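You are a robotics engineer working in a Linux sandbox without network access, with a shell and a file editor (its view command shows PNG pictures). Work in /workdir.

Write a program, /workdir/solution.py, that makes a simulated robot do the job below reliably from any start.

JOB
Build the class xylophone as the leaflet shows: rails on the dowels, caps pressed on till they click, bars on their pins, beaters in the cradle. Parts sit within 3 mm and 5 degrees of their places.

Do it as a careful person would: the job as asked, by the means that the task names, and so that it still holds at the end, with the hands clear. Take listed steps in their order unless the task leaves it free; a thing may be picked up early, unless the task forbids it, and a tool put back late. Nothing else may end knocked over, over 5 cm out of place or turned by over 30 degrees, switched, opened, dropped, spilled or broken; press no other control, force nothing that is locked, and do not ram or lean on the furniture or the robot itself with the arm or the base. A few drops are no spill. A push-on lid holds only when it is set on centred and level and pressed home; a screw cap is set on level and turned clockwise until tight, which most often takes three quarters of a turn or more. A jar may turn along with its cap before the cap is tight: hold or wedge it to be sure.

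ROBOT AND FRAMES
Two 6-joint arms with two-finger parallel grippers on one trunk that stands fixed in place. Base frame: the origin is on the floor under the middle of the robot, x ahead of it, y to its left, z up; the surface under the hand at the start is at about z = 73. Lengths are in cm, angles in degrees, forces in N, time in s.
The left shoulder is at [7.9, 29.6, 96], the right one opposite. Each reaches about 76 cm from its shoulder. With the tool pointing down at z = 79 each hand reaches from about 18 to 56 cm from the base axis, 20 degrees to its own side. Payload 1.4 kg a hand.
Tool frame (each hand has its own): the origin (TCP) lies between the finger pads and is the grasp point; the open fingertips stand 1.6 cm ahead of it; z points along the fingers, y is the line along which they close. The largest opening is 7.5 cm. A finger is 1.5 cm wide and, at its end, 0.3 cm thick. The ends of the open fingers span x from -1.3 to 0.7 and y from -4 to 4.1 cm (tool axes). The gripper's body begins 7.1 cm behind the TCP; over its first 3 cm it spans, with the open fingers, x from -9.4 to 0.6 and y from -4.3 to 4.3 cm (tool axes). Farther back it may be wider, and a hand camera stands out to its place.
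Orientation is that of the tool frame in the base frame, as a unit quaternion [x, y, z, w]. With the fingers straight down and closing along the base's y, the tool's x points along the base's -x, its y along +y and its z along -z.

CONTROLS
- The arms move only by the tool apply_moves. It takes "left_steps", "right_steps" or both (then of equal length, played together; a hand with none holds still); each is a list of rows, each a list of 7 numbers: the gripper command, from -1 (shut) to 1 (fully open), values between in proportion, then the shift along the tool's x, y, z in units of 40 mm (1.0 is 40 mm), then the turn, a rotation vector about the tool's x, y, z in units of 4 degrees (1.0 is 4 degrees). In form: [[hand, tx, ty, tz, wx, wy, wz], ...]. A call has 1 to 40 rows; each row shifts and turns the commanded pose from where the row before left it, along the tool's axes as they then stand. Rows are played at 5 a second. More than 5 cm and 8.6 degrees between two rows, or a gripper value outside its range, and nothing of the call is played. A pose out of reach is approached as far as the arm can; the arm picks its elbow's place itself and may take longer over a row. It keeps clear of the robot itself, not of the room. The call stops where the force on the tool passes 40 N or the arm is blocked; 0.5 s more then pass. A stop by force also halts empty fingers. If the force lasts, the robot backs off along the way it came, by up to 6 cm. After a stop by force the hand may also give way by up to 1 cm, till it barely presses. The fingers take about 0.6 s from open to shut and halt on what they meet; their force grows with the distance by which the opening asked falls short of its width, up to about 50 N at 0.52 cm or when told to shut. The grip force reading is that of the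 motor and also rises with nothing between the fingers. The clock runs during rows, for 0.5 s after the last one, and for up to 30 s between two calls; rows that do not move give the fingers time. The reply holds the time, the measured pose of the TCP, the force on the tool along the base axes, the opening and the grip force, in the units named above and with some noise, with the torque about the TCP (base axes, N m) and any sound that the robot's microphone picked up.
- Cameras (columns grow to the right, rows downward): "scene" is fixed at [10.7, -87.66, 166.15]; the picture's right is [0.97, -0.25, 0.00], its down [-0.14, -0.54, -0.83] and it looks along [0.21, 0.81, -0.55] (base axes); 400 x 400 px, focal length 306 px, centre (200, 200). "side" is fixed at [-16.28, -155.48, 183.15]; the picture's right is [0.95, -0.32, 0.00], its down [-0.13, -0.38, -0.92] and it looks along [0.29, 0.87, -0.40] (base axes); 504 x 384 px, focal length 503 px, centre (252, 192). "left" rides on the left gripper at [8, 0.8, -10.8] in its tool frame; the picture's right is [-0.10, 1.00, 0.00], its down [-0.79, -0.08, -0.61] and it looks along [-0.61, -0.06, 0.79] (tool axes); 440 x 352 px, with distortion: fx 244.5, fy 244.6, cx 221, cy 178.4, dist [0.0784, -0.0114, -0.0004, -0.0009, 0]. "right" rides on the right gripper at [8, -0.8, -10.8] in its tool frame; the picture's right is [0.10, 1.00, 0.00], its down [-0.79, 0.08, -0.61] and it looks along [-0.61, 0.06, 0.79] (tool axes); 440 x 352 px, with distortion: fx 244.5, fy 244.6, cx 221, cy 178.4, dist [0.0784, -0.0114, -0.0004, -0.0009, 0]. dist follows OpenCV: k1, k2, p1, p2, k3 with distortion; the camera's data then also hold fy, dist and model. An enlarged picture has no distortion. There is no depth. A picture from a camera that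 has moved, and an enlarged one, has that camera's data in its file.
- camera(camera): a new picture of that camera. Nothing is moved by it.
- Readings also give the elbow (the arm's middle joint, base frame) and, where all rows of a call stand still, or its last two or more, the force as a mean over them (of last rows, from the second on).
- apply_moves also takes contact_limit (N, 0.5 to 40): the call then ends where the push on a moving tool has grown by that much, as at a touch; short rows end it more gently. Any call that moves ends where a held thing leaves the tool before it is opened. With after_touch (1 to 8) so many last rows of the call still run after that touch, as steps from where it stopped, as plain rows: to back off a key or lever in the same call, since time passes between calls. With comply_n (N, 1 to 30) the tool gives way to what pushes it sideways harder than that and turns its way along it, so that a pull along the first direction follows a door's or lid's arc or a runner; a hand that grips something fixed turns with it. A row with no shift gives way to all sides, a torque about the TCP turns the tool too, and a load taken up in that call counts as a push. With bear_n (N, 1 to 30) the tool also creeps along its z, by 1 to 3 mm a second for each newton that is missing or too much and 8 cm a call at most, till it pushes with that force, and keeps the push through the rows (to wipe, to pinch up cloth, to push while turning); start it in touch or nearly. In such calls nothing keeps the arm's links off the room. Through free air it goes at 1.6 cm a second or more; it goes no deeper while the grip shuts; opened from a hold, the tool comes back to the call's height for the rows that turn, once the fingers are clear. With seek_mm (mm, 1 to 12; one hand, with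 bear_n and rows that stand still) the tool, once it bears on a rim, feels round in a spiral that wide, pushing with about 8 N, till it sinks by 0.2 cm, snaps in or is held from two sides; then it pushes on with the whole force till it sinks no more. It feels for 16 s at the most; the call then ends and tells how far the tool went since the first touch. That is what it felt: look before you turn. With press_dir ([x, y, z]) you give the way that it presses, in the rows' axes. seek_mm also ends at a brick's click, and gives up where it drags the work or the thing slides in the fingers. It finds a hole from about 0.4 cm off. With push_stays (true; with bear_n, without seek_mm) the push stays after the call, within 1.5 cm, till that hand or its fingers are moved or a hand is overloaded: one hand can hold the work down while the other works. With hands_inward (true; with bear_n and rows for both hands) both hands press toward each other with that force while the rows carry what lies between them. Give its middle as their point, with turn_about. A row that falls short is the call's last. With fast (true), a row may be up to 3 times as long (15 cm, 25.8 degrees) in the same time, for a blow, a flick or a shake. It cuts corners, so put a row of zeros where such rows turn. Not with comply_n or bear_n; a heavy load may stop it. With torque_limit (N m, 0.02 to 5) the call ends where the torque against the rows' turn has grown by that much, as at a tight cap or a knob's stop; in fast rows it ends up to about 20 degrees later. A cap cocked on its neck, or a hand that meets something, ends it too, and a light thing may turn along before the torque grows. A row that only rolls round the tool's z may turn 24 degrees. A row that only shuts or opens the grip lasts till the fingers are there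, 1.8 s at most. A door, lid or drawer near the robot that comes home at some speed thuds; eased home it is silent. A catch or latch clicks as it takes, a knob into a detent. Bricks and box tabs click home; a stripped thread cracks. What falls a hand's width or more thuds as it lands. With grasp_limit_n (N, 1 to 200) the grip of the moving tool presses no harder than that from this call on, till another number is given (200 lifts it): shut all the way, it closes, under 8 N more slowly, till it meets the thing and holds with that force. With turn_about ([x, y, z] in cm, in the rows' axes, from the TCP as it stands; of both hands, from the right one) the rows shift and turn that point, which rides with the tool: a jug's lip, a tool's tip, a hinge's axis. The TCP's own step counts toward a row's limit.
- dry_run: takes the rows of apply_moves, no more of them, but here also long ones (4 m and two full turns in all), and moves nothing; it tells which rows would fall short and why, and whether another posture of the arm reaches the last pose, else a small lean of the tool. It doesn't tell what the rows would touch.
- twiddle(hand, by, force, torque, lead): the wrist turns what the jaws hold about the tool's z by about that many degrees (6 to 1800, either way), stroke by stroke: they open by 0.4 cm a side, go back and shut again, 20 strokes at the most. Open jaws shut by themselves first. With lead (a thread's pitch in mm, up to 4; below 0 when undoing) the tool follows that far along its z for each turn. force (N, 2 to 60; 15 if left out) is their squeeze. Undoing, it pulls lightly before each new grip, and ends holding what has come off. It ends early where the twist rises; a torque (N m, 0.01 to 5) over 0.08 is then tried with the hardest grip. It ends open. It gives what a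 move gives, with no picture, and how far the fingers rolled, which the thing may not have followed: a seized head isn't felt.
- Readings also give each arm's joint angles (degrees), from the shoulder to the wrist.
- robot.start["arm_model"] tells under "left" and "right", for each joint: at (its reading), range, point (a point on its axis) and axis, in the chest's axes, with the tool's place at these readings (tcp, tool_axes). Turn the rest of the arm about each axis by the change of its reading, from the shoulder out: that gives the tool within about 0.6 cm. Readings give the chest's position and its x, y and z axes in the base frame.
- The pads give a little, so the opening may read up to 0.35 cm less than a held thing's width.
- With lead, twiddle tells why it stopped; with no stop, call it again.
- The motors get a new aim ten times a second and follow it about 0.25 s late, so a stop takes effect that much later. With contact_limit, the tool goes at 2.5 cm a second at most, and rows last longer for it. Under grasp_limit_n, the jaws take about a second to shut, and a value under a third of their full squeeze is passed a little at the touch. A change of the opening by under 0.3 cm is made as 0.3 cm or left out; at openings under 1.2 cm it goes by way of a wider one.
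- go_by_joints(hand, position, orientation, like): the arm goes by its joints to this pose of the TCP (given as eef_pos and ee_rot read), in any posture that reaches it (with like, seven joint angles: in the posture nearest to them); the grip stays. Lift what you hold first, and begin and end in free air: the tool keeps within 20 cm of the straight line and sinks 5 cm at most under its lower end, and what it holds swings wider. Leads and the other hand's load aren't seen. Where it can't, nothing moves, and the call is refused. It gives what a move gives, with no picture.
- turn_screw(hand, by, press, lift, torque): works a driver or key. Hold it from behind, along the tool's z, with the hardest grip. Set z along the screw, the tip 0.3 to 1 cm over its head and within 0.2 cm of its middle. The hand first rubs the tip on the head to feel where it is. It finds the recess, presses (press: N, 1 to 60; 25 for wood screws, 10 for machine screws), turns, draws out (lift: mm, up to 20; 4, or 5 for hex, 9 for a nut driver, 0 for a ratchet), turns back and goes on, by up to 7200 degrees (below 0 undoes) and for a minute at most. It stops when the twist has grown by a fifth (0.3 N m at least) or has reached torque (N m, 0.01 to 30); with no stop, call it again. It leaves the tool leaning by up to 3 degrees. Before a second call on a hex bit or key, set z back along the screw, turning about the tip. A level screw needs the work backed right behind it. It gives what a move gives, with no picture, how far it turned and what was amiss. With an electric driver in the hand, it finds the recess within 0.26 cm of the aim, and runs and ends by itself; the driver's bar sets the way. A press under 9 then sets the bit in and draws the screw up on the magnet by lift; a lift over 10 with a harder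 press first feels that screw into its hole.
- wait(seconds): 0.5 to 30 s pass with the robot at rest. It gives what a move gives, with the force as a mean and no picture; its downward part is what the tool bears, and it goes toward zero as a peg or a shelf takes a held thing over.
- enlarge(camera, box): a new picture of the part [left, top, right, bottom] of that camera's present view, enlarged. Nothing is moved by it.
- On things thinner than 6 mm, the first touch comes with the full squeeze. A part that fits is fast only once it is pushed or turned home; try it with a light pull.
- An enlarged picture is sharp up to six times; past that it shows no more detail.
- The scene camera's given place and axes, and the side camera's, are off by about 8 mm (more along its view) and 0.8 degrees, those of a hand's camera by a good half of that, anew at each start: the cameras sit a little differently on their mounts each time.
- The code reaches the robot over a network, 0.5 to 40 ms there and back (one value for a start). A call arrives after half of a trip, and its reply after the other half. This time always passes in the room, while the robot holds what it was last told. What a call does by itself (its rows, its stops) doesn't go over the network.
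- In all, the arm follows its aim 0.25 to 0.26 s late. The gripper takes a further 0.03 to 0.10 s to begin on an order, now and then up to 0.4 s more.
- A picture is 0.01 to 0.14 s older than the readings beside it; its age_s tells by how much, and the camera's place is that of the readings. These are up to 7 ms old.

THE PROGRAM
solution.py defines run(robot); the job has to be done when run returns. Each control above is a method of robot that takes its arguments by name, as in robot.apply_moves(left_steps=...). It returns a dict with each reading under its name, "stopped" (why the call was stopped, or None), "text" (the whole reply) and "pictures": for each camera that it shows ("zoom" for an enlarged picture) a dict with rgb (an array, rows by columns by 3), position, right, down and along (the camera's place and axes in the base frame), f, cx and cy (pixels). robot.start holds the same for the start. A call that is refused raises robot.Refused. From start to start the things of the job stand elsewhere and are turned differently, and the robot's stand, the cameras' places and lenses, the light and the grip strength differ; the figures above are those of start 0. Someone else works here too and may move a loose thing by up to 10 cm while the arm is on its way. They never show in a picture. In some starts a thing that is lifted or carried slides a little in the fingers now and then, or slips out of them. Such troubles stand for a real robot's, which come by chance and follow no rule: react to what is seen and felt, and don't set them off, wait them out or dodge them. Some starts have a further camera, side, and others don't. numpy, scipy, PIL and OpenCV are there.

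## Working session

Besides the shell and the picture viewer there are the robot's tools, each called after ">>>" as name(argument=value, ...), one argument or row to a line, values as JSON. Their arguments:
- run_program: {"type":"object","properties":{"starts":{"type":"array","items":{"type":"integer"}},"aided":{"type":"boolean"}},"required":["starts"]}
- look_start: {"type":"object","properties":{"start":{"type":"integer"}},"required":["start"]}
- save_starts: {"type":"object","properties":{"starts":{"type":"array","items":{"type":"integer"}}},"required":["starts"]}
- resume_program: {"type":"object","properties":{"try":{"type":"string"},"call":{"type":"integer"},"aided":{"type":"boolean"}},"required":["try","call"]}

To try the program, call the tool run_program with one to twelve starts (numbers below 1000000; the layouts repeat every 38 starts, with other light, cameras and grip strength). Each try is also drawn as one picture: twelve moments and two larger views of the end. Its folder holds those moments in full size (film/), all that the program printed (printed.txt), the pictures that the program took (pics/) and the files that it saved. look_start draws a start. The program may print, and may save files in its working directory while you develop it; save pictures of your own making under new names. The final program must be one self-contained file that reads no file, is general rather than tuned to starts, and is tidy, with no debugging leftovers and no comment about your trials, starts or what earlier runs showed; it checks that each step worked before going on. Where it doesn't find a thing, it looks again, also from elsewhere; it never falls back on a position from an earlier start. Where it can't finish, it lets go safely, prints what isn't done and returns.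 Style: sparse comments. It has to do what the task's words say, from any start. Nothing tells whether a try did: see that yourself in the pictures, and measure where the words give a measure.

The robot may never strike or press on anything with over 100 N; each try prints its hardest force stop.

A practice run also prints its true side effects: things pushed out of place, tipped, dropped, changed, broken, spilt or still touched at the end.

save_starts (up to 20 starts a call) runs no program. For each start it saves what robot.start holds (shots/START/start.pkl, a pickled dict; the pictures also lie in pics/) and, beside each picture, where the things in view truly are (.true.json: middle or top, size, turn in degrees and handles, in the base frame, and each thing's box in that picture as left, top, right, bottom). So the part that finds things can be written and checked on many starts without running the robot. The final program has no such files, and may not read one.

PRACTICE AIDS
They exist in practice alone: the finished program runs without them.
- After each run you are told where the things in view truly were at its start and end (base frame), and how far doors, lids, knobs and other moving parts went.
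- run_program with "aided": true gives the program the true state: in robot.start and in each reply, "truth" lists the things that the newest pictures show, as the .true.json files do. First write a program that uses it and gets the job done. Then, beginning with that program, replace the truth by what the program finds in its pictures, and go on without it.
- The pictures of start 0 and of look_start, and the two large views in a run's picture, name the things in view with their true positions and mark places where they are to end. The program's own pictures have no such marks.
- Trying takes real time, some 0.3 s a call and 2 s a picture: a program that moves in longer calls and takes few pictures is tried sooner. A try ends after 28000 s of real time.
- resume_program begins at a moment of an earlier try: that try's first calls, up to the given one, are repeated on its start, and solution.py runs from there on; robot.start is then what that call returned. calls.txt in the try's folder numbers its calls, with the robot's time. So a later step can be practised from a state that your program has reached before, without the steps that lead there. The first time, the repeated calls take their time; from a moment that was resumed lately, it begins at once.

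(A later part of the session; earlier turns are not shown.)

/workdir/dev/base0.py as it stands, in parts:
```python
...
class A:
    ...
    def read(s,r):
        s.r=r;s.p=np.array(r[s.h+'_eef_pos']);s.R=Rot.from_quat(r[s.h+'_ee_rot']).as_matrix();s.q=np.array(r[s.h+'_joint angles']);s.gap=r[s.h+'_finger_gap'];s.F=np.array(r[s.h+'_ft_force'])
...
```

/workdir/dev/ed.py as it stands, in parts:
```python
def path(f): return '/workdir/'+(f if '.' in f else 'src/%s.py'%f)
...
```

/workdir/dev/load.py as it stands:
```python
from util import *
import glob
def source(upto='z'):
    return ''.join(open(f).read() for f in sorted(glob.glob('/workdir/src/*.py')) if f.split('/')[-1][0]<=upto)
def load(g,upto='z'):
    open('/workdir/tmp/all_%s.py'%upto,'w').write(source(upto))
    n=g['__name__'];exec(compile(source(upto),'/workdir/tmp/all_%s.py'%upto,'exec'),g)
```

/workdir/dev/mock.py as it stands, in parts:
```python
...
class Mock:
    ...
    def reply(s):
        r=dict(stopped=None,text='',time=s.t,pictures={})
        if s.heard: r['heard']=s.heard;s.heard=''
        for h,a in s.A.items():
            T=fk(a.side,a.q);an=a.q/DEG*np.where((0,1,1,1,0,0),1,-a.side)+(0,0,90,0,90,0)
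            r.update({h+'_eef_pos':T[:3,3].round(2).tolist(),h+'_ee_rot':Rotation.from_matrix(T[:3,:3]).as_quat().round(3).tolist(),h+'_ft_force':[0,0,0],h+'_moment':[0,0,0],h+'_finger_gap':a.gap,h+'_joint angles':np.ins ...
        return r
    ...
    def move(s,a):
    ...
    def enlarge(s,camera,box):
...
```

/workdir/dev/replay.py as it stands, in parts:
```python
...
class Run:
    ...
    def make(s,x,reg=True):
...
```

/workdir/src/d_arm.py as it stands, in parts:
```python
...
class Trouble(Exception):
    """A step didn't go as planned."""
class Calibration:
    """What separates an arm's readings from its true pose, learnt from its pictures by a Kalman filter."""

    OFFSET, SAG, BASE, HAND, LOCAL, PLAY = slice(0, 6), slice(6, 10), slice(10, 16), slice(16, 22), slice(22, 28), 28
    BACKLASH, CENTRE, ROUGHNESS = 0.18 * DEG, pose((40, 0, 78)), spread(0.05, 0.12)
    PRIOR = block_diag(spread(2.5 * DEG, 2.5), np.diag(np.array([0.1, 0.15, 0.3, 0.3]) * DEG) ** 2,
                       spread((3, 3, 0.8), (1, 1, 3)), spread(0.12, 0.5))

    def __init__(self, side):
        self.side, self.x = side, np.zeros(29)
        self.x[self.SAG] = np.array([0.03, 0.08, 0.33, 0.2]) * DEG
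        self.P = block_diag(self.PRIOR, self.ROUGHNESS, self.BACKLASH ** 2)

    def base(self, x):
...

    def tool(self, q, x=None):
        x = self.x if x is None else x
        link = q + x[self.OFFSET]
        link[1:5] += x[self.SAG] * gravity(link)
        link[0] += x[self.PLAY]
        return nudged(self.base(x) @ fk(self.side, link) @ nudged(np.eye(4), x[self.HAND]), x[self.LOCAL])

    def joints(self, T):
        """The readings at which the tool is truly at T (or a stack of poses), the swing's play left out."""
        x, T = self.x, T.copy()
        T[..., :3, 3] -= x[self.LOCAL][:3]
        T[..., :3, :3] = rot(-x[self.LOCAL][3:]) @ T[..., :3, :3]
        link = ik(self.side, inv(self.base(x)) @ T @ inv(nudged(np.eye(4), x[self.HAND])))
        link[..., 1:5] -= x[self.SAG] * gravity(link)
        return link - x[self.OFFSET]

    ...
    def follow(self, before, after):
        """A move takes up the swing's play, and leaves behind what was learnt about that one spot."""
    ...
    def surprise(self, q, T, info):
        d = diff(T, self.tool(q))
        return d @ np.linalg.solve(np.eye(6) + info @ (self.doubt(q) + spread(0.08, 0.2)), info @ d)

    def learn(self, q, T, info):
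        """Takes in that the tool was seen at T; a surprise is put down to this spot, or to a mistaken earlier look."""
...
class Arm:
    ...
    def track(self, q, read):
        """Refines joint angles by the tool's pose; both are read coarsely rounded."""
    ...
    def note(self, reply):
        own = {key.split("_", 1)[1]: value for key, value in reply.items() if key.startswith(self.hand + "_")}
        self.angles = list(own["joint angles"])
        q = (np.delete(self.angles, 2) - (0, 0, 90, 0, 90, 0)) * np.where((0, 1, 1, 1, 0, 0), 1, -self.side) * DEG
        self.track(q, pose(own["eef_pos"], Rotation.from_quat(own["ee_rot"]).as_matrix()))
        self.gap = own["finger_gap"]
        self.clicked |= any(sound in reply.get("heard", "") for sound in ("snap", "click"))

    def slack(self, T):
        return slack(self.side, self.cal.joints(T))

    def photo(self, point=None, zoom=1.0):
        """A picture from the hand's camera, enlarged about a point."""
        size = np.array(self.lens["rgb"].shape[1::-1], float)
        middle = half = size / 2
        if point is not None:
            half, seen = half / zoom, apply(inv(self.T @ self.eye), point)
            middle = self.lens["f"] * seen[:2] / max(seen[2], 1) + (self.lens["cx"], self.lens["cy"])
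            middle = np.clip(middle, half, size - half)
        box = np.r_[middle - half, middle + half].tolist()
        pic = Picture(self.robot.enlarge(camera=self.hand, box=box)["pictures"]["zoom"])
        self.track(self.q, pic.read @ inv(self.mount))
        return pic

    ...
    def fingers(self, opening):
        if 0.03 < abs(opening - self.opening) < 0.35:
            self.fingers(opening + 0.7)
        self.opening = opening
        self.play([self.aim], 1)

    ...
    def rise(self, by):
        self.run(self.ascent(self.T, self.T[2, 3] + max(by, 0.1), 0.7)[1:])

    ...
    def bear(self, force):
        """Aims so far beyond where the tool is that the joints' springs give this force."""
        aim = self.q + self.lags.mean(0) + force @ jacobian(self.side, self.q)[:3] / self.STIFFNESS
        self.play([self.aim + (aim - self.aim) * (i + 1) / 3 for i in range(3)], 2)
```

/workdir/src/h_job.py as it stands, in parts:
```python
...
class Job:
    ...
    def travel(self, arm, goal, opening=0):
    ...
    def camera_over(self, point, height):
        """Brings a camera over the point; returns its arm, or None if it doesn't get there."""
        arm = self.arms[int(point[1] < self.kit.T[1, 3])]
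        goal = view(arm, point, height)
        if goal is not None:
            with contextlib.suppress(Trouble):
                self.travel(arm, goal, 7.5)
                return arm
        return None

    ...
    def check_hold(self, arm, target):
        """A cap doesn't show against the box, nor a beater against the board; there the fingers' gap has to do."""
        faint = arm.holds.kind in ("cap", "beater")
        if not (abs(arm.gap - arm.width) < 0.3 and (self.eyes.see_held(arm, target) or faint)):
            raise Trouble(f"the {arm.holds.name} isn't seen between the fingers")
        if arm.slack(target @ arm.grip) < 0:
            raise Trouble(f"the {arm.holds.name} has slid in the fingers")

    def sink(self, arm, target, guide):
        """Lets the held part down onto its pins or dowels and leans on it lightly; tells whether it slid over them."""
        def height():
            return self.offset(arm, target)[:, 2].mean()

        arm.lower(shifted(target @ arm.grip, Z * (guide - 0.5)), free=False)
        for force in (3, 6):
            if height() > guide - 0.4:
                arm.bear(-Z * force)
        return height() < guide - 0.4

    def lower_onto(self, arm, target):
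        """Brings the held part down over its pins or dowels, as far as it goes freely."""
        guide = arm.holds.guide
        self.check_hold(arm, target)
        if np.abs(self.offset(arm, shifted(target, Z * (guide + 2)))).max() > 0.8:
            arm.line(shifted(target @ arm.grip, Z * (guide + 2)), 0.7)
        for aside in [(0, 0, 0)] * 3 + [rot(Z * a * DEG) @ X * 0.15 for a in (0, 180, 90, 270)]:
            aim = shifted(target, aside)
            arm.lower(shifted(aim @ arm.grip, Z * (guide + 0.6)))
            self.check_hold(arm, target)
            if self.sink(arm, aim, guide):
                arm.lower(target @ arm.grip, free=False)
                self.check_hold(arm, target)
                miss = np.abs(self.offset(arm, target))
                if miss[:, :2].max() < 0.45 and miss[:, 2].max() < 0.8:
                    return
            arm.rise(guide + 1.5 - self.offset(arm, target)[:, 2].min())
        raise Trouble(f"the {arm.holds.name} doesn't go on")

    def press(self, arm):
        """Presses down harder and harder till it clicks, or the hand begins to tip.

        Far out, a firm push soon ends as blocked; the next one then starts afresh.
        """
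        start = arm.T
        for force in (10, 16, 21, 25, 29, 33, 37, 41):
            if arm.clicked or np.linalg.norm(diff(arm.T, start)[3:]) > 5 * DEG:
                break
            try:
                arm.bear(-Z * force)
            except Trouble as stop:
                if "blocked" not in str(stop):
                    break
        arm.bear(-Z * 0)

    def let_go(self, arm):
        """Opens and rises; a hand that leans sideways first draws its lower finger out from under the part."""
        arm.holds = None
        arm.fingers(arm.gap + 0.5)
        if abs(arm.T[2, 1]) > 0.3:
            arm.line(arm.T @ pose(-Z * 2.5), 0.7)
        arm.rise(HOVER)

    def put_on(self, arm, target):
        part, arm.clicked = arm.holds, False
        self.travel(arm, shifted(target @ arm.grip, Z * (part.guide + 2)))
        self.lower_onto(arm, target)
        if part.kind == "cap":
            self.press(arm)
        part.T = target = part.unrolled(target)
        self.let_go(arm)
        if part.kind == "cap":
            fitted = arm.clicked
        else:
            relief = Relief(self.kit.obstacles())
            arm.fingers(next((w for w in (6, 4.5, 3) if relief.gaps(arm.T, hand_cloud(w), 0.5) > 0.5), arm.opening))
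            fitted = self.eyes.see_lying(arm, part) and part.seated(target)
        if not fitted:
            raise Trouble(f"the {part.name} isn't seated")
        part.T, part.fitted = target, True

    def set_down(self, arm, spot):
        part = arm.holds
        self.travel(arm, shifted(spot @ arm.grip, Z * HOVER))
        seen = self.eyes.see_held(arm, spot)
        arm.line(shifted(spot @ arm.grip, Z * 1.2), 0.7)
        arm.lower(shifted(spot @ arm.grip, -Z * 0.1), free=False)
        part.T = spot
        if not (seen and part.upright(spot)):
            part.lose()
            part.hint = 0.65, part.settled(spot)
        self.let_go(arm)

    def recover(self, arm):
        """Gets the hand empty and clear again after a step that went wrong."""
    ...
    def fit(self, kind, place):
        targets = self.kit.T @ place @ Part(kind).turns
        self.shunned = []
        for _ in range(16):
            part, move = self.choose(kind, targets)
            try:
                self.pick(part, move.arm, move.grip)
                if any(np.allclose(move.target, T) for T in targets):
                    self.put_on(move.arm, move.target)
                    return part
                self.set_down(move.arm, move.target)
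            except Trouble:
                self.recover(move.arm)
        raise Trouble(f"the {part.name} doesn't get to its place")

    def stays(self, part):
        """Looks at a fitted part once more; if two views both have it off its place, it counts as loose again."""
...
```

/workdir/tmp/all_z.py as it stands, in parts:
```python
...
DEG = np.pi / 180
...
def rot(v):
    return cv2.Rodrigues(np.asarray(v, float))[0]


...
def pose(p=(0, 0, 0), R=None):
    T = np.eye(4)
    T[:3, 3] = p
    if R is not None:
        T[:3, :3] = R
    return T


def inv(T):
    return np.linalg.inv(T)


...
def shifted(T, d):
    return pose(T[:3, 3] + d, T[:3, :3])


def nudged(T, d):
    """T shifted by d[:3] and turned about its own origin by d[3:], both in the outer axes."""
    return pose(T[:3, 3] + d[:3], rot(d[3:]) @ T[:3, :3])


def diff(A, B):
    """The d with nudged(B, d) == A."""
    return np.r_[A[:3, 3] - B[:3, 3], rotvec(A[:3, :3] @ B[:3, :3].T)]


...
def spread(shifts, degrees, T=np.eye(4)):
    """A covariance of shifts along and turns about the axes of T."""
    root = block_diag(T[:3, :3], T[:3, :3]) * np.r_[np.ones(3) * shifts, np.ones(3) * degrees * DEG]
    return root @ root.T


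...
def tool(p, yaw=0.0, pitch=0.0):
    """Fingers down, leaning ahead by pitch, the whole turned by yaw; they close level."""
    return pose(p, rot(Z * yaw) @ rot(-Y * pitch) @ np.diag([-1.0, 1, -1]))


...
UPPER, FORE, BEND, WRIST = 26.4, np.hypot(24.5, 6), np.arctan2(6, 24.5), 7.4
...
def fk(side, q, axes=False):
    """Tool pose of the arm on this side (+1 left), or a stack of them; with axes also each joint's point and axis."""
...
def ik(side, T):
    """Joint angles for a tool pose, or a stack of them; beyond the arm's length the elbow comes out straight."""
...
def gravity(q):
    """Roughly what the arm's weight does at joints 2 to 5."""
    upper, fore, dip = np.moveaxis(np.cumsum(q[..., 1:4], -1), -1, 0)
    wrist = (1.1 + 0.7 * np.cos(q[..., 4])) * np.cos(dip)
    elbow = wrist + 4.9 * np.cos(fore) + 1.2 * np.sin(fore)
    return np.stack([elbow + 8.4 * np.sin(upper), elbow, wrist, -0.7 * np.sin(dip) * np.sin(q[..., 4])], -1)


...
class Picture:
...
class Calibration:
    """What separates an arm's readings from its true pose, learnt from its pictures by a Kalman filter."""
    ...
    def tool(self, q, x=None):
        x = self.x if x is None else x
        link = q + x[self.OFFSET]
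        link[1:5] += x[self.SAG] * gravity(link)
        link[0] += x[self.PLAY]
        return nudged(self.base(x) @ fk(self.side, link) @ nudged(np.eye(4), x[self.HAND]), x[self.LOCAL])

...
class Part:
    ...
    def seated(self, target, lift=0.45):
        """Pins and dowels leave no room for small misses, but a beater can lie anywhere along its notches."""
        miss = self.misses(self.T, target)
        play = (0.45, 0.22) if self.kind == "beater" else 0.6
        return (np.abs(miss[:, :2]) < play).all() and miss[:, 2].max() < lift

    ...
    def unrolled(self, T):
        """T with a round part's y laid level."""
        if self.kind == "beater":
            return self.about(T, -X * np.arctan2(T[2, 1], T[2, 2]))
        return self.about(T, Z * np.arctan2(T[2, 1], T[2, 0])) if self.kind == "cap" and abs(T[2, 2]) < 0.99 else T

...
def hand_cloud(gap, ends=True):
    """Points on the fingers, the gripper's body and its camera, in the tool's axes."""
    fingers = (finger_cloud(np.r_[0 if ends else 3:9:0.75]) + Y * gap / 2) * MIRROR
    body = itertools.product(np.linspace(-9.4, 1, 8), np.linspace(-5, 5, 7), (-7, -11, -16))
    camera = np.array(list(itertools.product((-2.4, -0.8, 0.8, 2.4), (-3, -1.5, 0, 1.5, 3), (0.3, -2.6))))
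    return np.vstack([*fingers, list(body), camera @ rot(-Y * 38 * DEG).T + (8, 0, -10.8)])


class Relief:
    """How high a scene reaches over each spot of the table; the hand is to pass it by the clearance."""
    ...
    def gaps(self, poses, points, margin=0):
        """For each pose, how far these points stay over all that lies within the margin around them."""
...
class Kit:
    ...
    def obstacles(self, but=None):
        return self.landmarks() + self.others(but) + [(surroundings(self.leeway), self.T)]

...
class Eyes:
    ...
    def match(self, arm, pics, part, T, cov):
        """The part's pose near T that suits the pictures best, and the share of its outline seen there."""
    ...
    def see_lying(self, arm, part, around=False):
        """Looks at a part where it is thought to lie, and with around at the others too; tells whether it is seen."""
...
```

```bash
cd /workdir && cat > dev/t65.py <<'E'
import sys;sys.path.insert(0,'/workdir/dev')
from replay import *
from scipy.optimize import least_squares
data=pickle.load(open('/workdir/tmp/regs.pkl','rb'));side=int(sys.argv[1]);c=Calibration(side)
x0=c.x.copy();sd0=np.sqrt(np.diag(c.PRIOR))
Ws=[np.linalg.cholesky(np.linalg.inv(np.linalg.inv(i+1e-6*np.eye(6))+spread(.08,.2))).T for _,_,_,i,_,_ in data]
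def fit(sd,tag):
    def res(p,raw=False):
        x=x0.copy();x[:22]+=p*sd
        ds=[diff(T,c.tool(q,x)) for _,q,T,_,_,_ in data]
        return (ds,x) if raw else np.r_[p,np.hstack([W@d for W,d in zip(Ws,ds)])]
    s=least_squares(res,np.zeros(22));ds,x=res(s.x,True)
    print(tag,'cost %.0f'%(2*s.cost),'off',x[:6]/DEG,'sag',x[6:10]/DEG,'base',x[10:13],x[13:16]/DEG,'hand',x[16:19],x[19:22]/DEG)
    return ds
ds=fit(sd0,'asis')
for d,(call,q,*_) in zip(ds,data): print(call,(q/DEG).round(0),d*(1,1,1,57,57,57))
s=sd0.copy();s[16:22]*=10;fit(s,'hand')
s=sd0.copy();s[6:10]*=10;fit(s,'sag ')
s=sd0.copy();s[:6]*=5;fit(s,'off ')
E
python3 dev/t65.py 1 | cut -c1-230
```

```text
asis cost 394 off [-0.36  4.04 -3.99 -6.11 -0.08  1.11] sag [-0.05  0.22  0.56  0.13] base [-7.4   4.5   0.98] [ 0.28 -1.12  0.45] hand [-0.24  0.03 -0.42] [0.08 0.09 0.01]
13 [-39.  15.  -1.  72.  -3. -39.] [ 0.21  0.34 -0.1  -0.54  0.45 -0.12]
18 [-46.  35. -19.  76.  -2. -32.] [ 0.39  0.46  0.27 -0.12  0.79  0.07]
24 [-16.  18.   6.  72.  -0. -17.] [ 0.03 -0.21 -0.09  0.25  0.29 -0.29]
30 [ -5.  44. -34.  72.  -1.  -7.] [ 0.29 -0.45 -0.1  -0.05  0.12 -0.44]
155 [-6. 26. 36. -7.  6.  5.] [-0.06  0.02 -0.02  0.23 -0.43  0.17]
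164 [ -5.  36.  34. -16.   7.   5.] [-0.01 -0.15  0.11  0.28 -0.23 -0.17]
171 [-22.  68. -54.  39.   7.   4.] [ 0.08 -0.01  0.03  0.07 -0.67  0.34]
177 [-21.  74. -61.  43.   8.   4.] [-0.7   0.1  -0.09  0.27  0.14  0.03]
183 [-24.  34.  23.  -3.   6.   3.] [ 0.19  0.12  0.14 -0.1   0.03  0.07]
196 [-4. 17. 48. -1. 30. 36.] [-0.11 -0.16 -0.07  0.53 -0.1  -0.13]
206 [ -5.  27.  50. -13.  30.  37.] [-0.25 -0.04  0.21  0.55  0.27  0.2 ]
213 [-24.  67. -51.  37.  -5.  -8.] [ 0.28 -0.04  0.06 -0.12 -0.7   0.15]
219 [-24.  74. -61.  43.  -6.  -8.] [-0.3   0.22 -0.1  -0.05  0.24 -0.11]
225 [-29.  35.  19.  10. -27. -37.] [ 0.21  0.06 -0.   -0.37  0.43  0.58]
241 [-14.  53. -18.  63.  43.  90.] [ 0.17 -0.1   0.1   0.24  0.18 -0.13]
252 [-15.  59. -19.  57.  43.  90.] [0.18 0.01 0.11 0.06 0.25 0.25]
259 [-24.  68. -53.  38.  -5.  -8.] [ 0.21  0.04  0.   -0.19 -0.28 -0.18]
264 [-24.  71. -56.  38.  -6.  -8.] [ 0.09  0.06 -0.   -0.11 -0.1  -0.14]
283 [-24.  72. -57.  38.  -6.  -8.] [-0.1  -0.08  0.03 -0.11 -0.04 -0.23]
296 [-24.  77. -62.  39.  -6.  -8.] [-0.36 -0.02 -0.09 -0.37 -0.57 -0.29]
hand cost 352 off [-0.41  2.81 -3.44 -5.35  0.05  0.29] sag [ 0.02  0.1   0.2  -0.03] base [-7.3   4.41 -0.13] [ 0.25 -1.16  0.58] hand [-0.65  0.17 -1.06] [-0.01  0.3   0.92]
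sag  cost 391 off [-0.36  4.16 -4.12 -6.19 -0.12  1.1 ] sag [-0.06  0.25  0.58  0.05] base [-7.41  4.5   1.02] [ 0.28 -1.08  0.45] hand [-0.23  0.02 -0.4 ] [0.11 0.08 0.02]
off  cost 383 off [-0.63  4.34 -4.11 -6.21 -0.1   1.16] sag [-0.06  0.24  0.56  0.14] base [-7.27  4.66  1.12] [ 0.24 -1.16  0.72] hand [-0.23  0.03 -0.4 ] [ 0.08  0.09 -0.03]
```

```bash
cd /workdir && cat > dev/t66.py <<'E'
import glob,re,pickle,numpy as np
np.set_printoptions(precision=2,suppress=True,linewidth=200)
rows=[]
for d in sorted(glob.glob('/workdir/runs/03[0-9]_start*/')):
    try: L=open(d+'log.txt').read().splitlines();f=open(d+'snaps.pkl','rb')
    except Exception: continue
    S={}
    while True:
        try: x=pickle.load(f);S[x['call']]=x
        except Exception: break
    for l in L:
        m=re.match(r'\[(\d+) \d+\]   reg (\w) OK \S+ \[(.*?)\] \[(.*?)\]',l)
        if not m or int(m[1]) not in S: continue
        x=S[int(m[1])];q=x['q'];p=np.array(m[3].split(),float);w=np.array(m[4].split(),float)
        if int(m[1])<60: continue
        u=np.array([np.cos(q[0]),np.sin(q[0]),0]);v=np.array([-u[1],u[0],0])
        rows.append((d[14:-1],int(m[1]),m[2],np.degrees(q),p@u,p[2],w@v,np.degrees(x['cal'][0][:6])))
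for lo,hi in((-70,-55),(-55,-50),(-50,-45),(-45,-40),(-40,-30),(-30,0),(0,70)):
    a=np.array([r[4:7] for r in rows if lo<r[3][2]<=hi and '589' not in r[0]])
    if len(a): print(lo,hi,len(a),'mean',a.mean(0),'sd',a.std(0))
for r in rows:
    if r[3][2]<-50 and not('589' in r[0] and r[1]>300): print(r[0],r[1],r[2],r[3][1:4].round(0),np.array(r[4:7]),'off',r[7][1:4].round(1))
E
python3 dev/t66.py | cut -c1-160 | head -70
```

```text
-70 -55 30 mean [-0.12 -0.02  0.03] sd [0.2  0.07 0.13]
-55 -50 81 mean [-0.05  0.01 -0.05] sd [0.17 0.14 0.31]
-50 -45 207 mean [-0.02  0.   -0.02] sd [0.09 0.07 0.12]
-45 -40 487 mean [-0.02 -0.01 -0.02] sd [0.05 0.05 0.1 ]
-40 -30 1732 mean [-0.01 -0.   -0.01] sd [0.05 0.05 0.1 ]
-30 0 2095 mean [-0.  0. -0.] sd [0.05 0.04 0.1 ]
0 70 1524 mean [-0.01  0.01  0.05] sd [0.08 0.06 0.17]
030_start306 972 r [ 52. -55.  79.] [-0.05  0.04 -0.13] off [0.5 0.2 0.5]
030_start310 60 l [ 56. -58.  82.] [0.14 0.07 0.04] off [ 1.2 -1.3  1.5]
030_start313 864 l [ 51. -54.  82.] [-0.02  0.05  0.06] off [-0.4  1.1 -0.2]
030_start326 522 l [ 61. -51.  62.] [ 0.    0.04 -0.01] off [-0.6  0.5 -1.7]
030_start326 931 l [ 52. -54.  80.] [-0.01  0.05 -0.03] off [-0.4  0.5 -1.7]
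030_start355 61 l [ 52. -51.  75.] [-0.24 -0.12  0.27] off [-0.4  0.6  3.1]
030_start355 1143 l [ 50. -52.  79.] [-0.16 -0.02  0.18] off [0.4 0.4 3.7]
031_start401 856 l [ 50. -51.  75.] [ 0.02  0.05 -0.04] off [ 0.2  0.3 -1.2]
031_start404 230 r [ 52. -51.  70.] [-0.06 -0.    0.03] off [-0.2 -0.   2.7]
031_start404 283 l [ 63. -58.  80.] [-0.02 -0.05  0.05] off [-0.1 -0.1 -0.2]
031_start404 315 l [ 60. -52.  61.] [0.   0.02 0.01] off [-0.2 -0.1 -0.2]
031_start409 75 r [ 61. -51.  73.] [-0.14  0.01 -0.2 ] off [0.2 0.2 2.6]
031_start409 84 r [ 65. -55.  74.] [-0.01 -0.06  0.19] off [ 0.5 -0.3  2.9]
031_start409 97 r [ 61. -52.  74.] [-0.01  0.01  0.02] off [ 0.3 -0.1  2.8]
031_start419 948 r [ 52. -55.  81.] [-0.1   0.01  0.09] off [ 1.1 -0.2  1.7]
031_start425 568 l [ 63. -50.  50.] [-0.1  -0.02 -0.07] off [ 0.3 -0.1 -4.8]
031_start425 936 l [ 53. -54.  77.] [-0.14 -0.01  0.09] off [ 0.7 -0.4 -4.5]
031_start425 963 r [ 49. -51.  81.] [-0.04 -0.03  0.02] off [ 0.4 -0.9 -4.1]
031_start431 1108 l [ 53. -57.  78.] [-0.18 -0.16  0.3 ] off [0.2 0.3 3.8]
031_start437 165 l [ 66. -51.  36.] [-0.33  0.19 -0.32] off [-0.3 -0.2 -6.9]
031_start437 177 l [ 71. -55.  38.] [-0.48 -0.06 -0.74] off [ 1.3 -1.5 -7. ]
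031_start437 185 l [ 76. -62.  39.] [-0.95 -0.1  -0.44] off [ 1.4 -1.5 -7. ]
031_start437 217 l [ 68. -52.  37.] [-0.17 -0.03 -0.2 ] off [ 1.4 -1.5 -7. ]
031_start437 228 l [ 71. -55.  37.] [-0.02  0.   -0.17] off [ 1.9 -1.9 -7. ]
031_start437 238 l [ 73. -55.  36.] [-0.25  0.03 -0.1 ] off [ 2.4 -2.2 -7. ]
031_start437 746 r [ 65. -59.  64.] [-0.07  0.03 -0.07] off [ 1.9 -0.4  0.1]
031_start445 423 l [ 72. -51.  28.] [ 0.03  0.08 -0.  ] off [-0.7  0.1  0.6]
031_start445 431 l [ 77. -50.  22.] [-0.01  0.01 -0.01] off [-0.6  0.2  0.6]
031_start445 1101 l [ 51. -53.  72.] [-0.03  0.03  0.01] off [-0.1  0.   0.8]
031_start445 1118 r [ 51. -53.  78.] [-0.05  0.03 -0.05] off [ 0.9  0.4 -0.4]
033_start472 921 r [ 67. -51.  52.] [-0.01 -0.02  0.03] off [-0.6  0.5 -0.9]
033_start472 967 l [ 53. -58.  72.] [-0.16 -0.02  0.15] off [0.7 0.  2.8]
033_start472 994 r [ 51. -53.  83.] [-0.    0.05 -0.01] off [-0.5  0.6 -1. ]
035_start513 350 r [ 80. -58.  35.] [-0.05  0.04 -0.02] off [0.5 0.2 0.4]
035_start513 1101 r [ 51. -53.  82.] [ 0.03  0.04 -0.02] off [ 1.  -0.1  0.5]
035_start514 78 r [ 62. -53.  78.] [-0.54  0.02 -0.07] off [-0.6 -0.  -5.9]
035_start516 840 l [ 51. -53.  80.] [-0.    0.03 -0.01] off [-0.3  0.4 -2. ]
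035_start517 881 l [ 50. -51.  79.] [ 0.01  0.07 -0.05] off [ 0.8 -0.  -1.6]
035_start517 891 l [ 50. -52.  75.] [ 0.04  0.03 -0.08] off [ 0.8 -0.  -1.6]
035_start517 903 r [ 49. -51.  81.] [-0.08 -0.02 -0.02] off [ 1.  -0.5  3.9]
035_start518 970 r [ 51. -54.  77.] [-0.12  0.02  0.11] off [0.6 0.1 2.6]
035_start518 981 r [ 51. -55.  81.] [-0.07  0.01  0.04] off [0.4 0.1 2.8]
035_start519 990 l [ 51. -54.  77.] [ 0.01 -0.03 -0.06] off [ 0.4 -0.5  6. ]
035_start519 1007 r [ 50. -51.  75.] [-0.16 -0.    0.13] off [-0.1  0.6  2.7]
035_start519 1017 r [ 49. -51.  78.] [-0.08  0.03 -0.  ] off [-0.2  0.6  2.8]
035_start520 65 l [ 55. -56.  79.] [-0.16 -0.14  0.14] off [-0.1  0.9  1.7]
035_start520 934 l [ 49. -51.  76.] [-0.02  0.07  0.01] off [1.  0.6 1.9]
035_start521 78 r [ 63. -51.  52.] [0.11 0.03 0.07] off [ 0.4  0.1 -0.2]
035_start521 335 r [ 52. -52.  79.] [-0.07  0.03 -0.1 ] off [ 0.8  0.2 -0.4]
035_start521 366 l [ 72. -51.  28.] [ 0.03  0.07 -0.02] off [-0.2 -0.6  1. ]
035_start521 374 l [ 77. -52.  24.] [-0.    0.02 -0.  ] off [-0.1 -0.6  1.1]
035_start521 629 r [ 62. -53.  60.] [-0.04  0.02  0.  ] off [ 1.1  0.1 -0.4]
035_start522 905 l [ 49. -50.  71.] [-0.01  0.01 -0.02] off [0.  0.3 3.1]
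035_start523 78 r [ 62. -52.  73.] [-0.16  0.05 -0.25] off [-0.3  0.5  2.4]
035_start523 87 r [ 65. -54.  74.] [-0.04  0.   -0.02] off [-0.   0.1  2.7]
035_start523 100 r [ 61. -52.  73.] [-0.01  0.01  0.02] off [-0.2  0.   2.7]
035_start524 392 r [ 70. -51.  47.] [-0.07 -0.04  0.14] off [ 0.9 -0.3 -2. ]
036_start526 939 r [ 55. -56.  73.] [-0.04 -0.05  0.11] off [ 0.2 -0.6  3.2]
036_start526 1021 r [ 50. -51.  78.] [-0.06 -0.    0.02] off [ 0.1 -0.6  3.3]
036_start527 85 r [ 63. -51.  71.] [-0.03 -0.03  0.07] off [ 0.9 -0.4  3.4]
036_start527 171 l [ 64. -50.  66.] [-0.53 -0.04 -0.19] off [ 0.  -2.2 -5.3]
036_start527 178 l [ 70. -59.  68.] [-0.7  -0.14 -0.1 ] off [ 0.8 -2.7 -5.2]
036_start528 165 r [ 67. -52.  35.] [-0.05  0.07 -0.08] off [-0.6  0.8  0.1]
```

```bash
cd /workdir && cat > dev/t67.py <<'E'
import sys;sys.path.insert(0,'/workdir/dev')
from replay import *
data=pickle.load(open('/workdir/tmp/regs.pkl','rb'));side=1;c=Calibration(side)
G=pose((53.9,-11,74.2))@inv(pose((50,-7,74.2)))
for call,q,T,info,x0,x1 in data:
    Tt=G@c.tool(q,x1);d=diff(Tt,fk(side,q));Rz=rot(Z*q[0])
    print(call,(q/DEG).round(0),'pos(rad,lat,z)',d[:3]@Rz,'rot',d[3:]@Rz/DEG,'dq',(ik(side,Tt)-q)/DEG)
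E
python3 dev/t67.py | cut -c1-200
```

```text
13 [-39.  15.  -1.  72.  -3. -39.] pos(rad,lat,z) [ 0.52 -1.79  0.34] rot [ 0.31 -5.64 -1.15] dq [-3.25 -3.96  4.03 -5.59 -0.74 -2.02]
18 [-46.  35. -19.  76.  -2. -32.] pos(rad,lat,z) [ 0.73 -1.87 -0.02] rot [ 0.36 -5.35 -0.98] dq [-2.83 -3.65  5.03 -6.64 -0.52 -1.84]
24 [-16.  18.   6.  72.  -0. -17.] pos(rad,lat,z) [ 0.16 -0.84 -0.11] rot [ 0.5  -5.88 -1.37] dq [-1.94 -4.98  5.3  -6.19 -0.57 -0.59]
30 [ -5.  44. -34.  72.  -1.  -7.] pos(rad,lat,z) [-0.16 -0.44  0.38] rot [ 0.61 -5.9  -1.44] dq [ -0.83  -7.73  12.19 -10.36  -0.52   0.73]
155 [-6. 26. 36. -7.  6.  5.] pos(rad,lat,z) [-0.81  0.07  1.73] rot [ 1.37 -6.27 -0.67] dq [-0.4  -5.85  7.8  -8.11 -0.91  1.1 ]
164 [ -5.  36.  34. -16.   7.   5.] pos(rad,lat,z) [-0.75 -0.01  1.74] rot [ 1.38 -6.28 -0.96] dq [-0.47 -4.96  8.07 -9.25 -0.79  1.27]
171 [-22.  68. -54.  39.   7.   4.] pos(rad,lat,z) [-1.38 -0.96  1.18] rot [ 1.73 -6.18 -0.46] dq [ -1.48 -13.46  26.08 -18.74  -2.04   0.39]
177 [-21.  74. -61.  43.   8.   4.] pos(rad,lat,z) [-2.19 -1.05  0.97] rot [ 1.57 -5.49 -0.81] dq [ -1.51 -17.32  33.99 -22.09  -1.73   0.44]
183 [-24.  34.  23.  -3.   6.   3.] pos(rad,lat,z) [-0.52 -0.88  1.61] rot [ 1.32 -5.75 -0.74] dq [-1.78 -4.97  7.2  -7.96 -1.75  0.06]
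196 [-4. 17. 48. -1. 30. 36.] pos(rad,lat,z) [-0.49  0.03  1.43] rot [ 1.45 -6.68 -0.95] dq [-0.63 -6.39  6.51 -6.23 -1.15  1.14]
206 [ -5.  27.  50. -13.  30.  37.] pos(rad,lat,z) [-0.52  0.16  1.53] rot [ 1.44 -6.6  -0.7 ] dq [-0.39 -5.56  7.05 -7.54 -1.13  1.12]
213 [-24.  67. -51.  37.  -5.  -8.] pos(rad,lat,z) [-1.15 -1.08  1.23] rot [ 1.58 -6.04 -0.65] dq [ -1.53 -12.    23.28 -17.35  -1.84   0.41]
219 [-24.  74. -61.  43.  -6.  -8.] pos(rad,lat,z) [-1.83 -1.06  0.97] rot [ 1.23 -5.24 -0.93] dq [ -1.38 -16.05  31.61 -20.83  -1.3    0.43]
225 [-29.  35.  19.  10. -27. -37.] pos(rad,lat,z) [-0.3  -1.35  1.2 ] rot [ 0.7  -5.09 -0.29] dq [-2.29 -4.3   6.15 -6.19 -1.64 -1.57]
241 [-14.  53. -18.  63.  43.  90.] pos(rad,lat,z) [-0.35 -0.56  0.09] rot [ 0.89 -7.08 -0.91] dq [ -1.06  -7.09  12.25 -12.41  -0.94  -0.27]
252 [-15.  59. -19.  57.  43.  90.] pos(rad,lat,z) [-0.38 -0.38  0.06] rot [ 0.79 -7.09 -0.63] dq [ -0.78  -6.97  12.97 -13.28  -0.83  -0.26]
259 [-24.  68. -53.  38.  -5.  -8.] pos(rad,lat,z) [-1.24 -1.04  1.15] rot [ 1.33 -5.71 -0.98] dq [ -1.37 -12.43  24.17 -17.5   -1.33   0.59]
264 [-24.  71. -56.  38.  -6.  -8.] pos(rad,lat,z) [-1.39 -1.07  1.15] rot [ 1.33 -5.44 -0.92] dq [ -1.39 -13.48  26.37 -18.38  -1.37   0.54]
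283 [-24.  72. -57.  38.  -6.  -8.] pos(rad,lat,z) [-1.56 -1.24  1.18] rot [ 1.28 -5.38 -1.06] dq [ -1.55 -14.15  27.69 -18.96  -1.35   0.5 ]
296 [-24.  77. -62.  39.  -6.  -8.] pos(rad,lat,z) [-1.89 -1.28  1.06] rot [ 1.3  -5.93 -1.07] dq [ -1.59 -16.96  34.13 -23.15  -1.39   0.49]
```

```bash
cd /workdir && nproc && cat > dev/t68.py <<'E'
import sys;sys.path.insert(0,'/workdir/dev')
from replay import *
from multiprocessing import Pool
def job(a):
    name,side,upto=a;r=Run(name);data=[];old=Calibration.learn
    for x in r.snaps:
        if x['side']!=side or x['call']>upto: continue
        got=[]
        Calibration.learn=lambda s,q,T,info:(got.append((q.copy(),T,info)),old(s,q,T,info))
        try: e,a_,p=r.make(x)
        except Exception as ex: continue
        finally: Calibration.learn=old
        if got: data.append((x['call'],)+got[0]+(x['cal'],))
    return a,data
if __name__=='__main__':
    jobs=[]
    for d in sorted(glob.glob('/workdir/runs/03[0-9]_start*/')):
        n=d[14:-1]
        try: r=Run(n)
        except Exception: continue
        if not r.files: continue
        for side in (1,-1):
            S=[x for x in r.snaps if x['side']==side and x['call']<(300 if '589' in n or '533' in n else 700)]
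            if not S: continue
            e=S[-1]['cal'][0][1:4].sum()/DEG;far=sum(x['q'][2]<-44*DEG for x in S)
            if abs(e)>3.3 and far>=3: jobs.append((n,side,S[-1]['call']));print(n,side,'%.1f'%e,far,end=' | ')
    with Pool(os.cpu_count()) as p: pickle.dump(p.map(job,jobs,1),open('/workdir/tmp/regs2.pkl','wb'))
E
time python3 dev/t68.py
```

```text
2
030_start306 1 3.3 3 | 031_start425 1 -4.4 4 | 031_start425 -1 -4.8 9 | 031_start437 1 -6.5 10 | 035_start513 1 -6.8 4 | 035_start519 1 5.9 4 | 035_start520 1 3.4 4 | 036_start527 -1 3.6 3 | 036_start534 1 4.0 8 | 039_start571 1 3.4 7 | 039_start572 1 3.8 6 | 039_start577 1 -4.2 5 | 039_start577 -1 -4.6 6 | 039_start589 1 -7.3 8 | 
real	1m50.310s
user	3m32.436s
sys	0m0.892s
```

```bash
cd /workdir && cp -r src tmp/src_039 && python3 - <<'E'
p='src/d_arm.py';s=open(p).read()
s=s.replace('''    def tool(self, q, x=None):
        x = self.x if x is None else x
        link = q + x[self.OFFSET]
        link[1:5] += x[self.SAG] * gravity(link)
        link[0] += x[self.PLAY]
''','''    def folded(self, link, x, undo=False):
        """Near full stretch an arm whose pitch is off falls short, as if its elbow were bent more; or that undone."""
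        bend, fold = link[..., 2:3] + np.pi / 2 - BEND, (self.FOLD * x[1:4].sum()) ** 2
        square = bend ** 2 + self.DAMPING
        rest = square ** 2 - 4 * fold
        square = (square + np.sign(rest) * np.sqrt(np.abs(rest))) / 2 if undo else square + fold / square
        return link + (np.sqrt(np.maximum(square - self.DAMPING, 0)) - bend) * (0, -0.5, 1, -0.5, 0, 0)

    def tool(self, q, x=None):
        x = self.x if x is None else x
        link = q + x[self.OFFSET]
        link[1:5] += x[self.SAG] * gravity(link)
        link = self.folded(link, x)
        link[0] += x[self.PLAY]
''')
s=s.replace('''inv(nudged(np.eye(4), x[self.HAND])))
        link[..., 1:5]''','''inv(nudged(np.eye(4), x[self.HAND])))
        link = self.folded(link, x, undo=True)
        link[..., 1:5]''')
s=s.replace('''    PRIOR = block_diag(spread(2.5''','''    FOLD, DAMPING = 1.5, 0.035
    PRIOR = block_diag(spread(2.5''')
open(p,'w').write(s)
E
cat > dev/t69.py <<'E'
import sys;sys.path.insert(0,'/workdir/dev')
from replay import *
D=pickle.load(open('/workdir/tmp/regs2.pkl','rb'))
def go(k,damp):
    Calibration.FOLD,Calibration.DAMPING=k,damp;out=[]
    for (name,side,_),data in D:
        c=Calibration(side);c.x,c.P=(v.copy() for v in data[0][4]);last=None;rows=[]
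        for call,q,T,info,_ in data:
            if last is not None: c.follow(last,q)
            last=q;d=diff(T,c.tool(q));sur=c.surprise(q,T,info);before=c.tool(q);c.learn(q,T,info);d=diff(c.tool(q),before)
            if call>60: rows.append((q[2]/DEG,d[:2]@(np.cos(q[0]),np.sin(q[0])),np.linalg.norm(d[:3]),sur))
        out.append(np.array(rows))
    return out
for k,damp in((0,.035),(1,.035),(1.25,.035),(1.5,.035),(1.75,.035),(1.5,.07),(1.8,.1)):
    o=go(k,damp);a=np.vstack(o);far=a[:,0]<-44
    print(k,damp,'far rad mean %.3f rms %.3f sur %.1f | rest rms %.3f sur %.2f'%(a[far,1].mean(),np.sqrt((a[far,1]**2).mean()),a[far,3].mean(),np.sqrt((a[~far,2]**2).mean()),a[~far,3].mean()),np.array([r[r[:,0]<-44,1].sum() for r in o]).round(1))
E
python3 dev/t69.py
```

```text
0 0.035 far rad mean -0.125 rms 0.264 sur 6.0 | rest rms 0.173 sur 2.92 [-0.3 -0.2 -0.6 -1.8 -0.1 -0.2 -0.  -0.1 -0.3 -0.  -0.3 -0.2 -0.4 -4.9]
1 0.035 far rad mean -0.031 rms 0.092 sur 2.7 | rest rms 0.156 sur 2.79 [-0.3 -0.1 -0.3 -0.3  0.2 -0.1  0.   0.  -0.1  0.  -0.1 -0.1 -0.2 -1. ]
1.25 0.035 far rad mean 0.003 rms 0.074 sur 2.4 | rest rms 0.154 sur 2.76 [-0.2 -0.  -0.2  0.   0.4 -0.   0.1  0.1  0.   0.  -0.   0.  -0.1  0.2]
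1.5 0.035 far rad mean 0.029 rms 0.093 sur 2.7 | rest rms 0.154 sur 2.80 [-0.2  0.1 -0.1  0.4  0.5  0.   0.1  0.2  0.1  0.1  0.1  0.1 -0.1  0.8]
1.75 0.035 far rad mean 0.051 rms 0.122 sur 3.2 | rest rms 0.156 sur 2.91 [-0.1  0.1  0.   0.7  0.6  0.1  0.1  0.3  0.2  0.1  0.3  0.2  0.   1.2]
1.5 0.07 far rad mean 0.010 rms 0.080 sur 2.6 | rest rms 0.154 sur 2.79 [-0.2  0.  -0.1  0.1  0.4 -0.   0.1  0.1  0.   0.1 -0.   0.1 -0.1  0.2]
1.8 0.1 far rad mean 0.022 rms 0.089 sur 2.8 | rest rms 0.156 sur 2.85 [-0.2  0.1 -0.1  0.3  0.5  0.   0.1  0.2  0.1  0.1  0.   0.1 -0.   0.3]
```

```bash
cd /workdir && python3 - <<'E'
p='src/d_arm.py';s=open(p).read()
s=s.replace("FOLD, DAMPING = 1.5, 0.035","FOLD, DAMPING = 1.25, 0.035")
s=s.replace('''        self.gap = own["finger_gap"]
        self.clicked |= any(sound in reply.get("heard", "") for sound in ("snap", "click"))
''','''        self.gap = own["finger_gap"]
        self.listen(reply)

    def listen(self, reply):
        if self.holds and self.holds.kind == "cap":
            self.clicked |= any(sound in reply.get("heard", "") for sound in ("snap", "click"))
''')
s=s.replace('''        pic = Picture(self.robot.enlarge(camera=self.hand, box=box)["pictures"]["zoom"])
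        self.track(self.q, pic.read @ inv(self.mount))
''','''        reply = self.robot.enlarge(camera=self.hand, box=box)
        pic = Picture(reply["pictures"]["zoom"])
        self.track(self.q, pic.read @ inv(self.mount))
        self.listen(reply)
''')
open(p,'w').write(s)
p='src/h_job.py';s=open(p).read()
s=s.replace('''raise Trouble(f"the {arm.holds.name} has slid in the fingers")''','''raise Trouble(f"the {arm.holds.name} doesn't reach its place as it is held")''')
s=s.replace('''            if self.sink(arm, aim, guide):
                arm.lower''','''            if self.sink(arm, aim, guide) and not arm.clicked:
                arm.lower''')
s=s.replace('''                    return
            arm.rise(guide''','''                    return
            if arm.clicked:
                return
            arm.rise(guide''')
s=s.replace('''            if height() > guide - 0.4:
                arm.bear''','''            if height() > guide - 0.4 and not arm.clicked:
                arm.bear''')
s=s.replace('''        arm.bear(-Z * 0)
''','''        with contextlib.suppress(Trouble):
            arm.bear(-Z * 0)
''')
a=s.index('    def put_on(');b=s.index('    def set_down(')
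s=s[:a]+'''    def press_on(self, arm, target):
        """A cap that has clicked is let go whatever else happens: it would take the box along."""
        cap = arm.holds
        try:
            self.lower_onto(arm, target)
        except Trouble:
            if not arm.clicked:
                raise
        self.press(arm)
        cap.T, cap.fitted = target, arm.clicked
        self.let_go(arm)

    def lay_on(self, arm, target):
        part = arm.holds
        self.lower_onto(arm, target)
        part.T = target = part.unrolled(target)
        self.let_go(arm)
        relief = Relief(self.kit.obstacles())
        arm.fingers(next((w for w in (6, 4.5, 3) if relief.gaps(arm.T, hand_cloud(w), 0.5) > 0.5), arm.opening))
        if self.eyes.see_lying(arm, part) and part.seated(target):
            part.T, part.fitted = target, True

    def put_on(self, arm, target):
        part, arm.clicked = arm.holds, False
        self.travel(arm, shifted(target @ arm.grip, Z * (part.guide + 2)))
        if part.kind == "cap":
            self.press_on(arm, target)
        else:
            self.lay_on(arm, target)
        if not part.fitted:
            raise Trouble(f"the {part.name} isn't seated")

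'''+s[b:]
s=s.replace('''                    self.put_on(move.arm, move.target)
                    return part
                self.set_down(move.arm, move.target)
            except Trouble:
                self.recover(move.arm)
''','''                    self.put_on(move.arm, move.target)
                else:
                    self.set_down(move.arm, move.target)
            except Trouble:
                self.recover(move.arm)
            if part.fitted:
                return part
''')
open(p,'w').write(s)
E
diff tmp/src_039/h_job.py src/h_job.py | head -5; grep -h "heard" runs/03[0-9]_start*/log.txt | sed 's/.*heard/heard/' | cut -c1-40 | sort | uniq -c; awk -F'[][ ]' '$2>=535 && $2<=590' runs/039_start602/log.txt | cut -c1-200 | grep -v "step z"
```

```text
142c142
<             raise Trouble(f"the {arm.holds.name} has slid in the fingers")
---
>             raise Trouble(f"the {arm.holds.name} doesn't reach its place as it is held")
151c151
     12 heard': 'snap', 'stopped in row 5 (left 
      3 heard': 'snap', 'stopped in row 5 (right
      2 heard': 'snap', 'stopped in row 8 (left 
    191 heard': 'snap'}
      1 heard': 'thud', 'stopped in row 26 (left
[535 608]   reg l OK 0.83/254 [-0.01  0.02 -0.09] [-0.07 -0.09 -0.01] sd [0.02 0.02 0.03]
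[535 608]   see held green 1 [0.97] [0.05 0.04 0.01] [-0.1  -0.03 -0.26] box [-11.35  21.29   3.98] tilt 0.9
[540 614]   fingers 2.90 -> 2.90
[541 616] PICK green right at [39.5  6.5 74.2] up [0. 0. 1.] pitch 25 yaw 60 cost 1.3 open 2.5+1.5 to [ 54.74 -12.9   79.62] up [0. 0. 1.] cpu 0
[543 623]   fingers 3.98 -> 3.98
[548 630]   reg r OK 0.83/202 [-0.01 -0.08  0.03] [-0.07 -0.09  0.04] sd [0.02 0.02 0.02]
[548 630]   detect green 0.71 box [-11.13  21.4   -0.05] up [-0. -0.  1.] 
[548 630]   see lying green 1 [0.51]  [-0.13  0.4  -0.05] [-0.13  0.01  0.45] box [-11.13  21.4   -0.05] tilt 0.1 
[556 638]   reg r OK 0.86/173 [-0.01 -0.02  0.02] [-0.01  0.02  0.04] sd [0.02 0.02 0.02]
[556 638]   detect green 0.72 box [-10.91  21.99  -0.34] up [ 0.01 -0.01  1.  ] 
[556 638]   see lying green 1 [0.71]  [ 0.19  0.56 -0.3 ] [ 0.03 -0.42 -0.06] box [-10.93  21.96  -0.35] tilt 0.4 
[568 647]   reg r OK 0.87/160 [-0.05  0.03  0.03] [0.01 0.01 0.13] sd [0.02 0.02 0.02]
[568 647]   see lying green 1 [0.77]  [-0.04 -0.13  0.01] [-0.03  0.01  0.03] box [-10.98  21.83  -0.34] tilt 0.4 
[569 648]    REPLY {'stopped': 'stopped in row 1 (right hand): the force on the tool passed its limit at 40 N (the readings are from after the stop); the commanded pose is now the measured one', 'stop
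[569 648] TROUBLE stopped in row 1 (right hand): the force on the tool passed its limit at 40 N (the readings are from after the stop); the commanded pose is now the measured one
[570 650]   fingers 2.88 -> 2.88
[571 652] PICK green right at [39.52  7.33 73.86] up [-0.    0.01  1.  ] pitch 20 yaw 60 cost 1.4 open 2.5+1.5 to [ 54.74 -12.9   79.62] up [0. 0. 1.] cpu 0
[573 654]   fingers 3.98 -> 3.98
[578 657]   reg r OK 0.85/228 [-0.06 -0.04 -0.06] [-0.05  0.07  0.05] sd [0.02 0.02 0.02]
[578 657]   see lying green 1 [0.98]  [-0.38 -0.52  0.27] [ 0.15  0.21 -0.24] box [-11.35  21.32  -0.06] tilt 0.2 
[586 663]   reg r OK 0.89/208 [0.   0.01 0.04] [0.01 0.08 0.01] sd [0.02 0.02 0.02]
[586 663]   see lying green 1 [0.97]  [-0.01  0.01  0.03] [ 0.03  0.12 -0.04] box [-11.36  21.33  -0.04] tilt 0.1 
[587 665]   fingers 0.00 -> 2.39
[588 666] PUT green [4.24 1.6  5.42]
```

```bash
cd /workdir && ls runs/039_start602/v05[3-8]* && python3 - <<'E'
import cv2,glob,numpy as np
ims=[cv2.imread(glob.glob('/workdir/runs/039_start602/v%04d*'%c)[0]) for c in (548,556,578)]
cv2.imwrite('/workdir/tmp/a.png',np.vstack(ims))
E
awk -F'[][ ]' '$2>=549 && $2<=568' runs/039_start602/log.txt | cut -c1-110 | grep "step z"
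```

```text
runs/039_start602/v0535_held_green.jpg
runs/039_start602/v0548_det_green.jpg
runs/039_start602/v0548_lying_green.jpg
runs/039_start602/v0556_det_green.jpg
runs/039_start602/v0556_lying_green.jpg
runs/039_start602/v0568_lying_green.jpg
runs/039_start602/v0578_lying_green.jpg
runs/039_start602/v0586_lying_green.jpg
[550 634]      step z 77.15 [ 0.02 -0.03  0.09] [-0.15 -0.39  0.02] F [ 3.  1. -0.] | aim [ 0.09  1.33  0.14 -
[551 635]      step z 76.75 [0.01 0.02 0.1 ] [-0.05 -0.28  0.1 ] F [-4. -4.  2.] | aim [ 0.09  1.27  0.14 -1.2
[552 636]      step z 76.34 [0.11 0.16 0.19] [ 0.2  -0.45  0.07] F [ 1. -0.  2.] | aim [ 0.09  1.43  0.14 -1.2
[553 637]      step z 75.93 [-0.09 -0.06 -0.22] [-0.08 -0.27  0.06] F [-3. -4.  2.] | aim [ 0.09  0.21  0.95 -
[558 641]      step z 77.53 [0.05 0.09 0.35] [-0.02  0.08 -0.08] F [-2. -1.  0.] | aim [ 0.09  1.2  -0.31  0.1
[559 642]      step z 77.28 [-0.01  0.02  0.18] [-0.25  0.26 -0.05] F [-5. -6.  2.] | aim [ 0.09  1.16 -0.31  
[560 643]      step z 76.98 [0.06 0.08 0.05] [-0.37  0.27  0.03] F [-5. -6.  1.] | aim [ 0.09  1.27 -0.97  0.1
[561 643]      step z 76.88 [0.04 0.06 0.28] [-0.42  0.35 -0.02] F [ 3.  2. -0.] | aim [ 0.09  1.07 -0.25  0.1
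[562 644]      step z 76.71 [-0.    0.03  0.17] [-0.54  0.49  0.  ] F [-2. -2.  0.] | aim [ 0.09  1.07 -0.25  
[563 645]      step z 76.29 [-0.04 -0.02  0.01] [-0.81  0.7  -0.01] F [-6. -7.  2.] | aim [ 0.09  1.32 -0.9   
[564 646]      step z 76.12 [-0.07 -0.07  0.26] [-0.96  0.81 -0.01] F [-5. -6.  1.] | aim [ 0.09  1.35 -1.08  
[565 646]      step z 75.93 [-0.07 -0.06  0.07] [-1.    0.87 -0.06] F [-5. -5.  3.] | aim [ 0.09  1.24 -0.34 -Traceback (most recent call last):
  File "<stdin>", line 3, in <module>
    return _nx.concatenate(arrs, 0, dtype=dtype, casting=casting)
           ~~~~~~~~~~~~~~~^^^^^^^^^^^^^^^^^^^^^^^^^^^^^^^^^^^^^^^
ValueError: all the input array dimensions except for the concatenation axis must match exactly, but along dimension 1, the array at index 0 has size 440 and the array at index 1 has size 880
```

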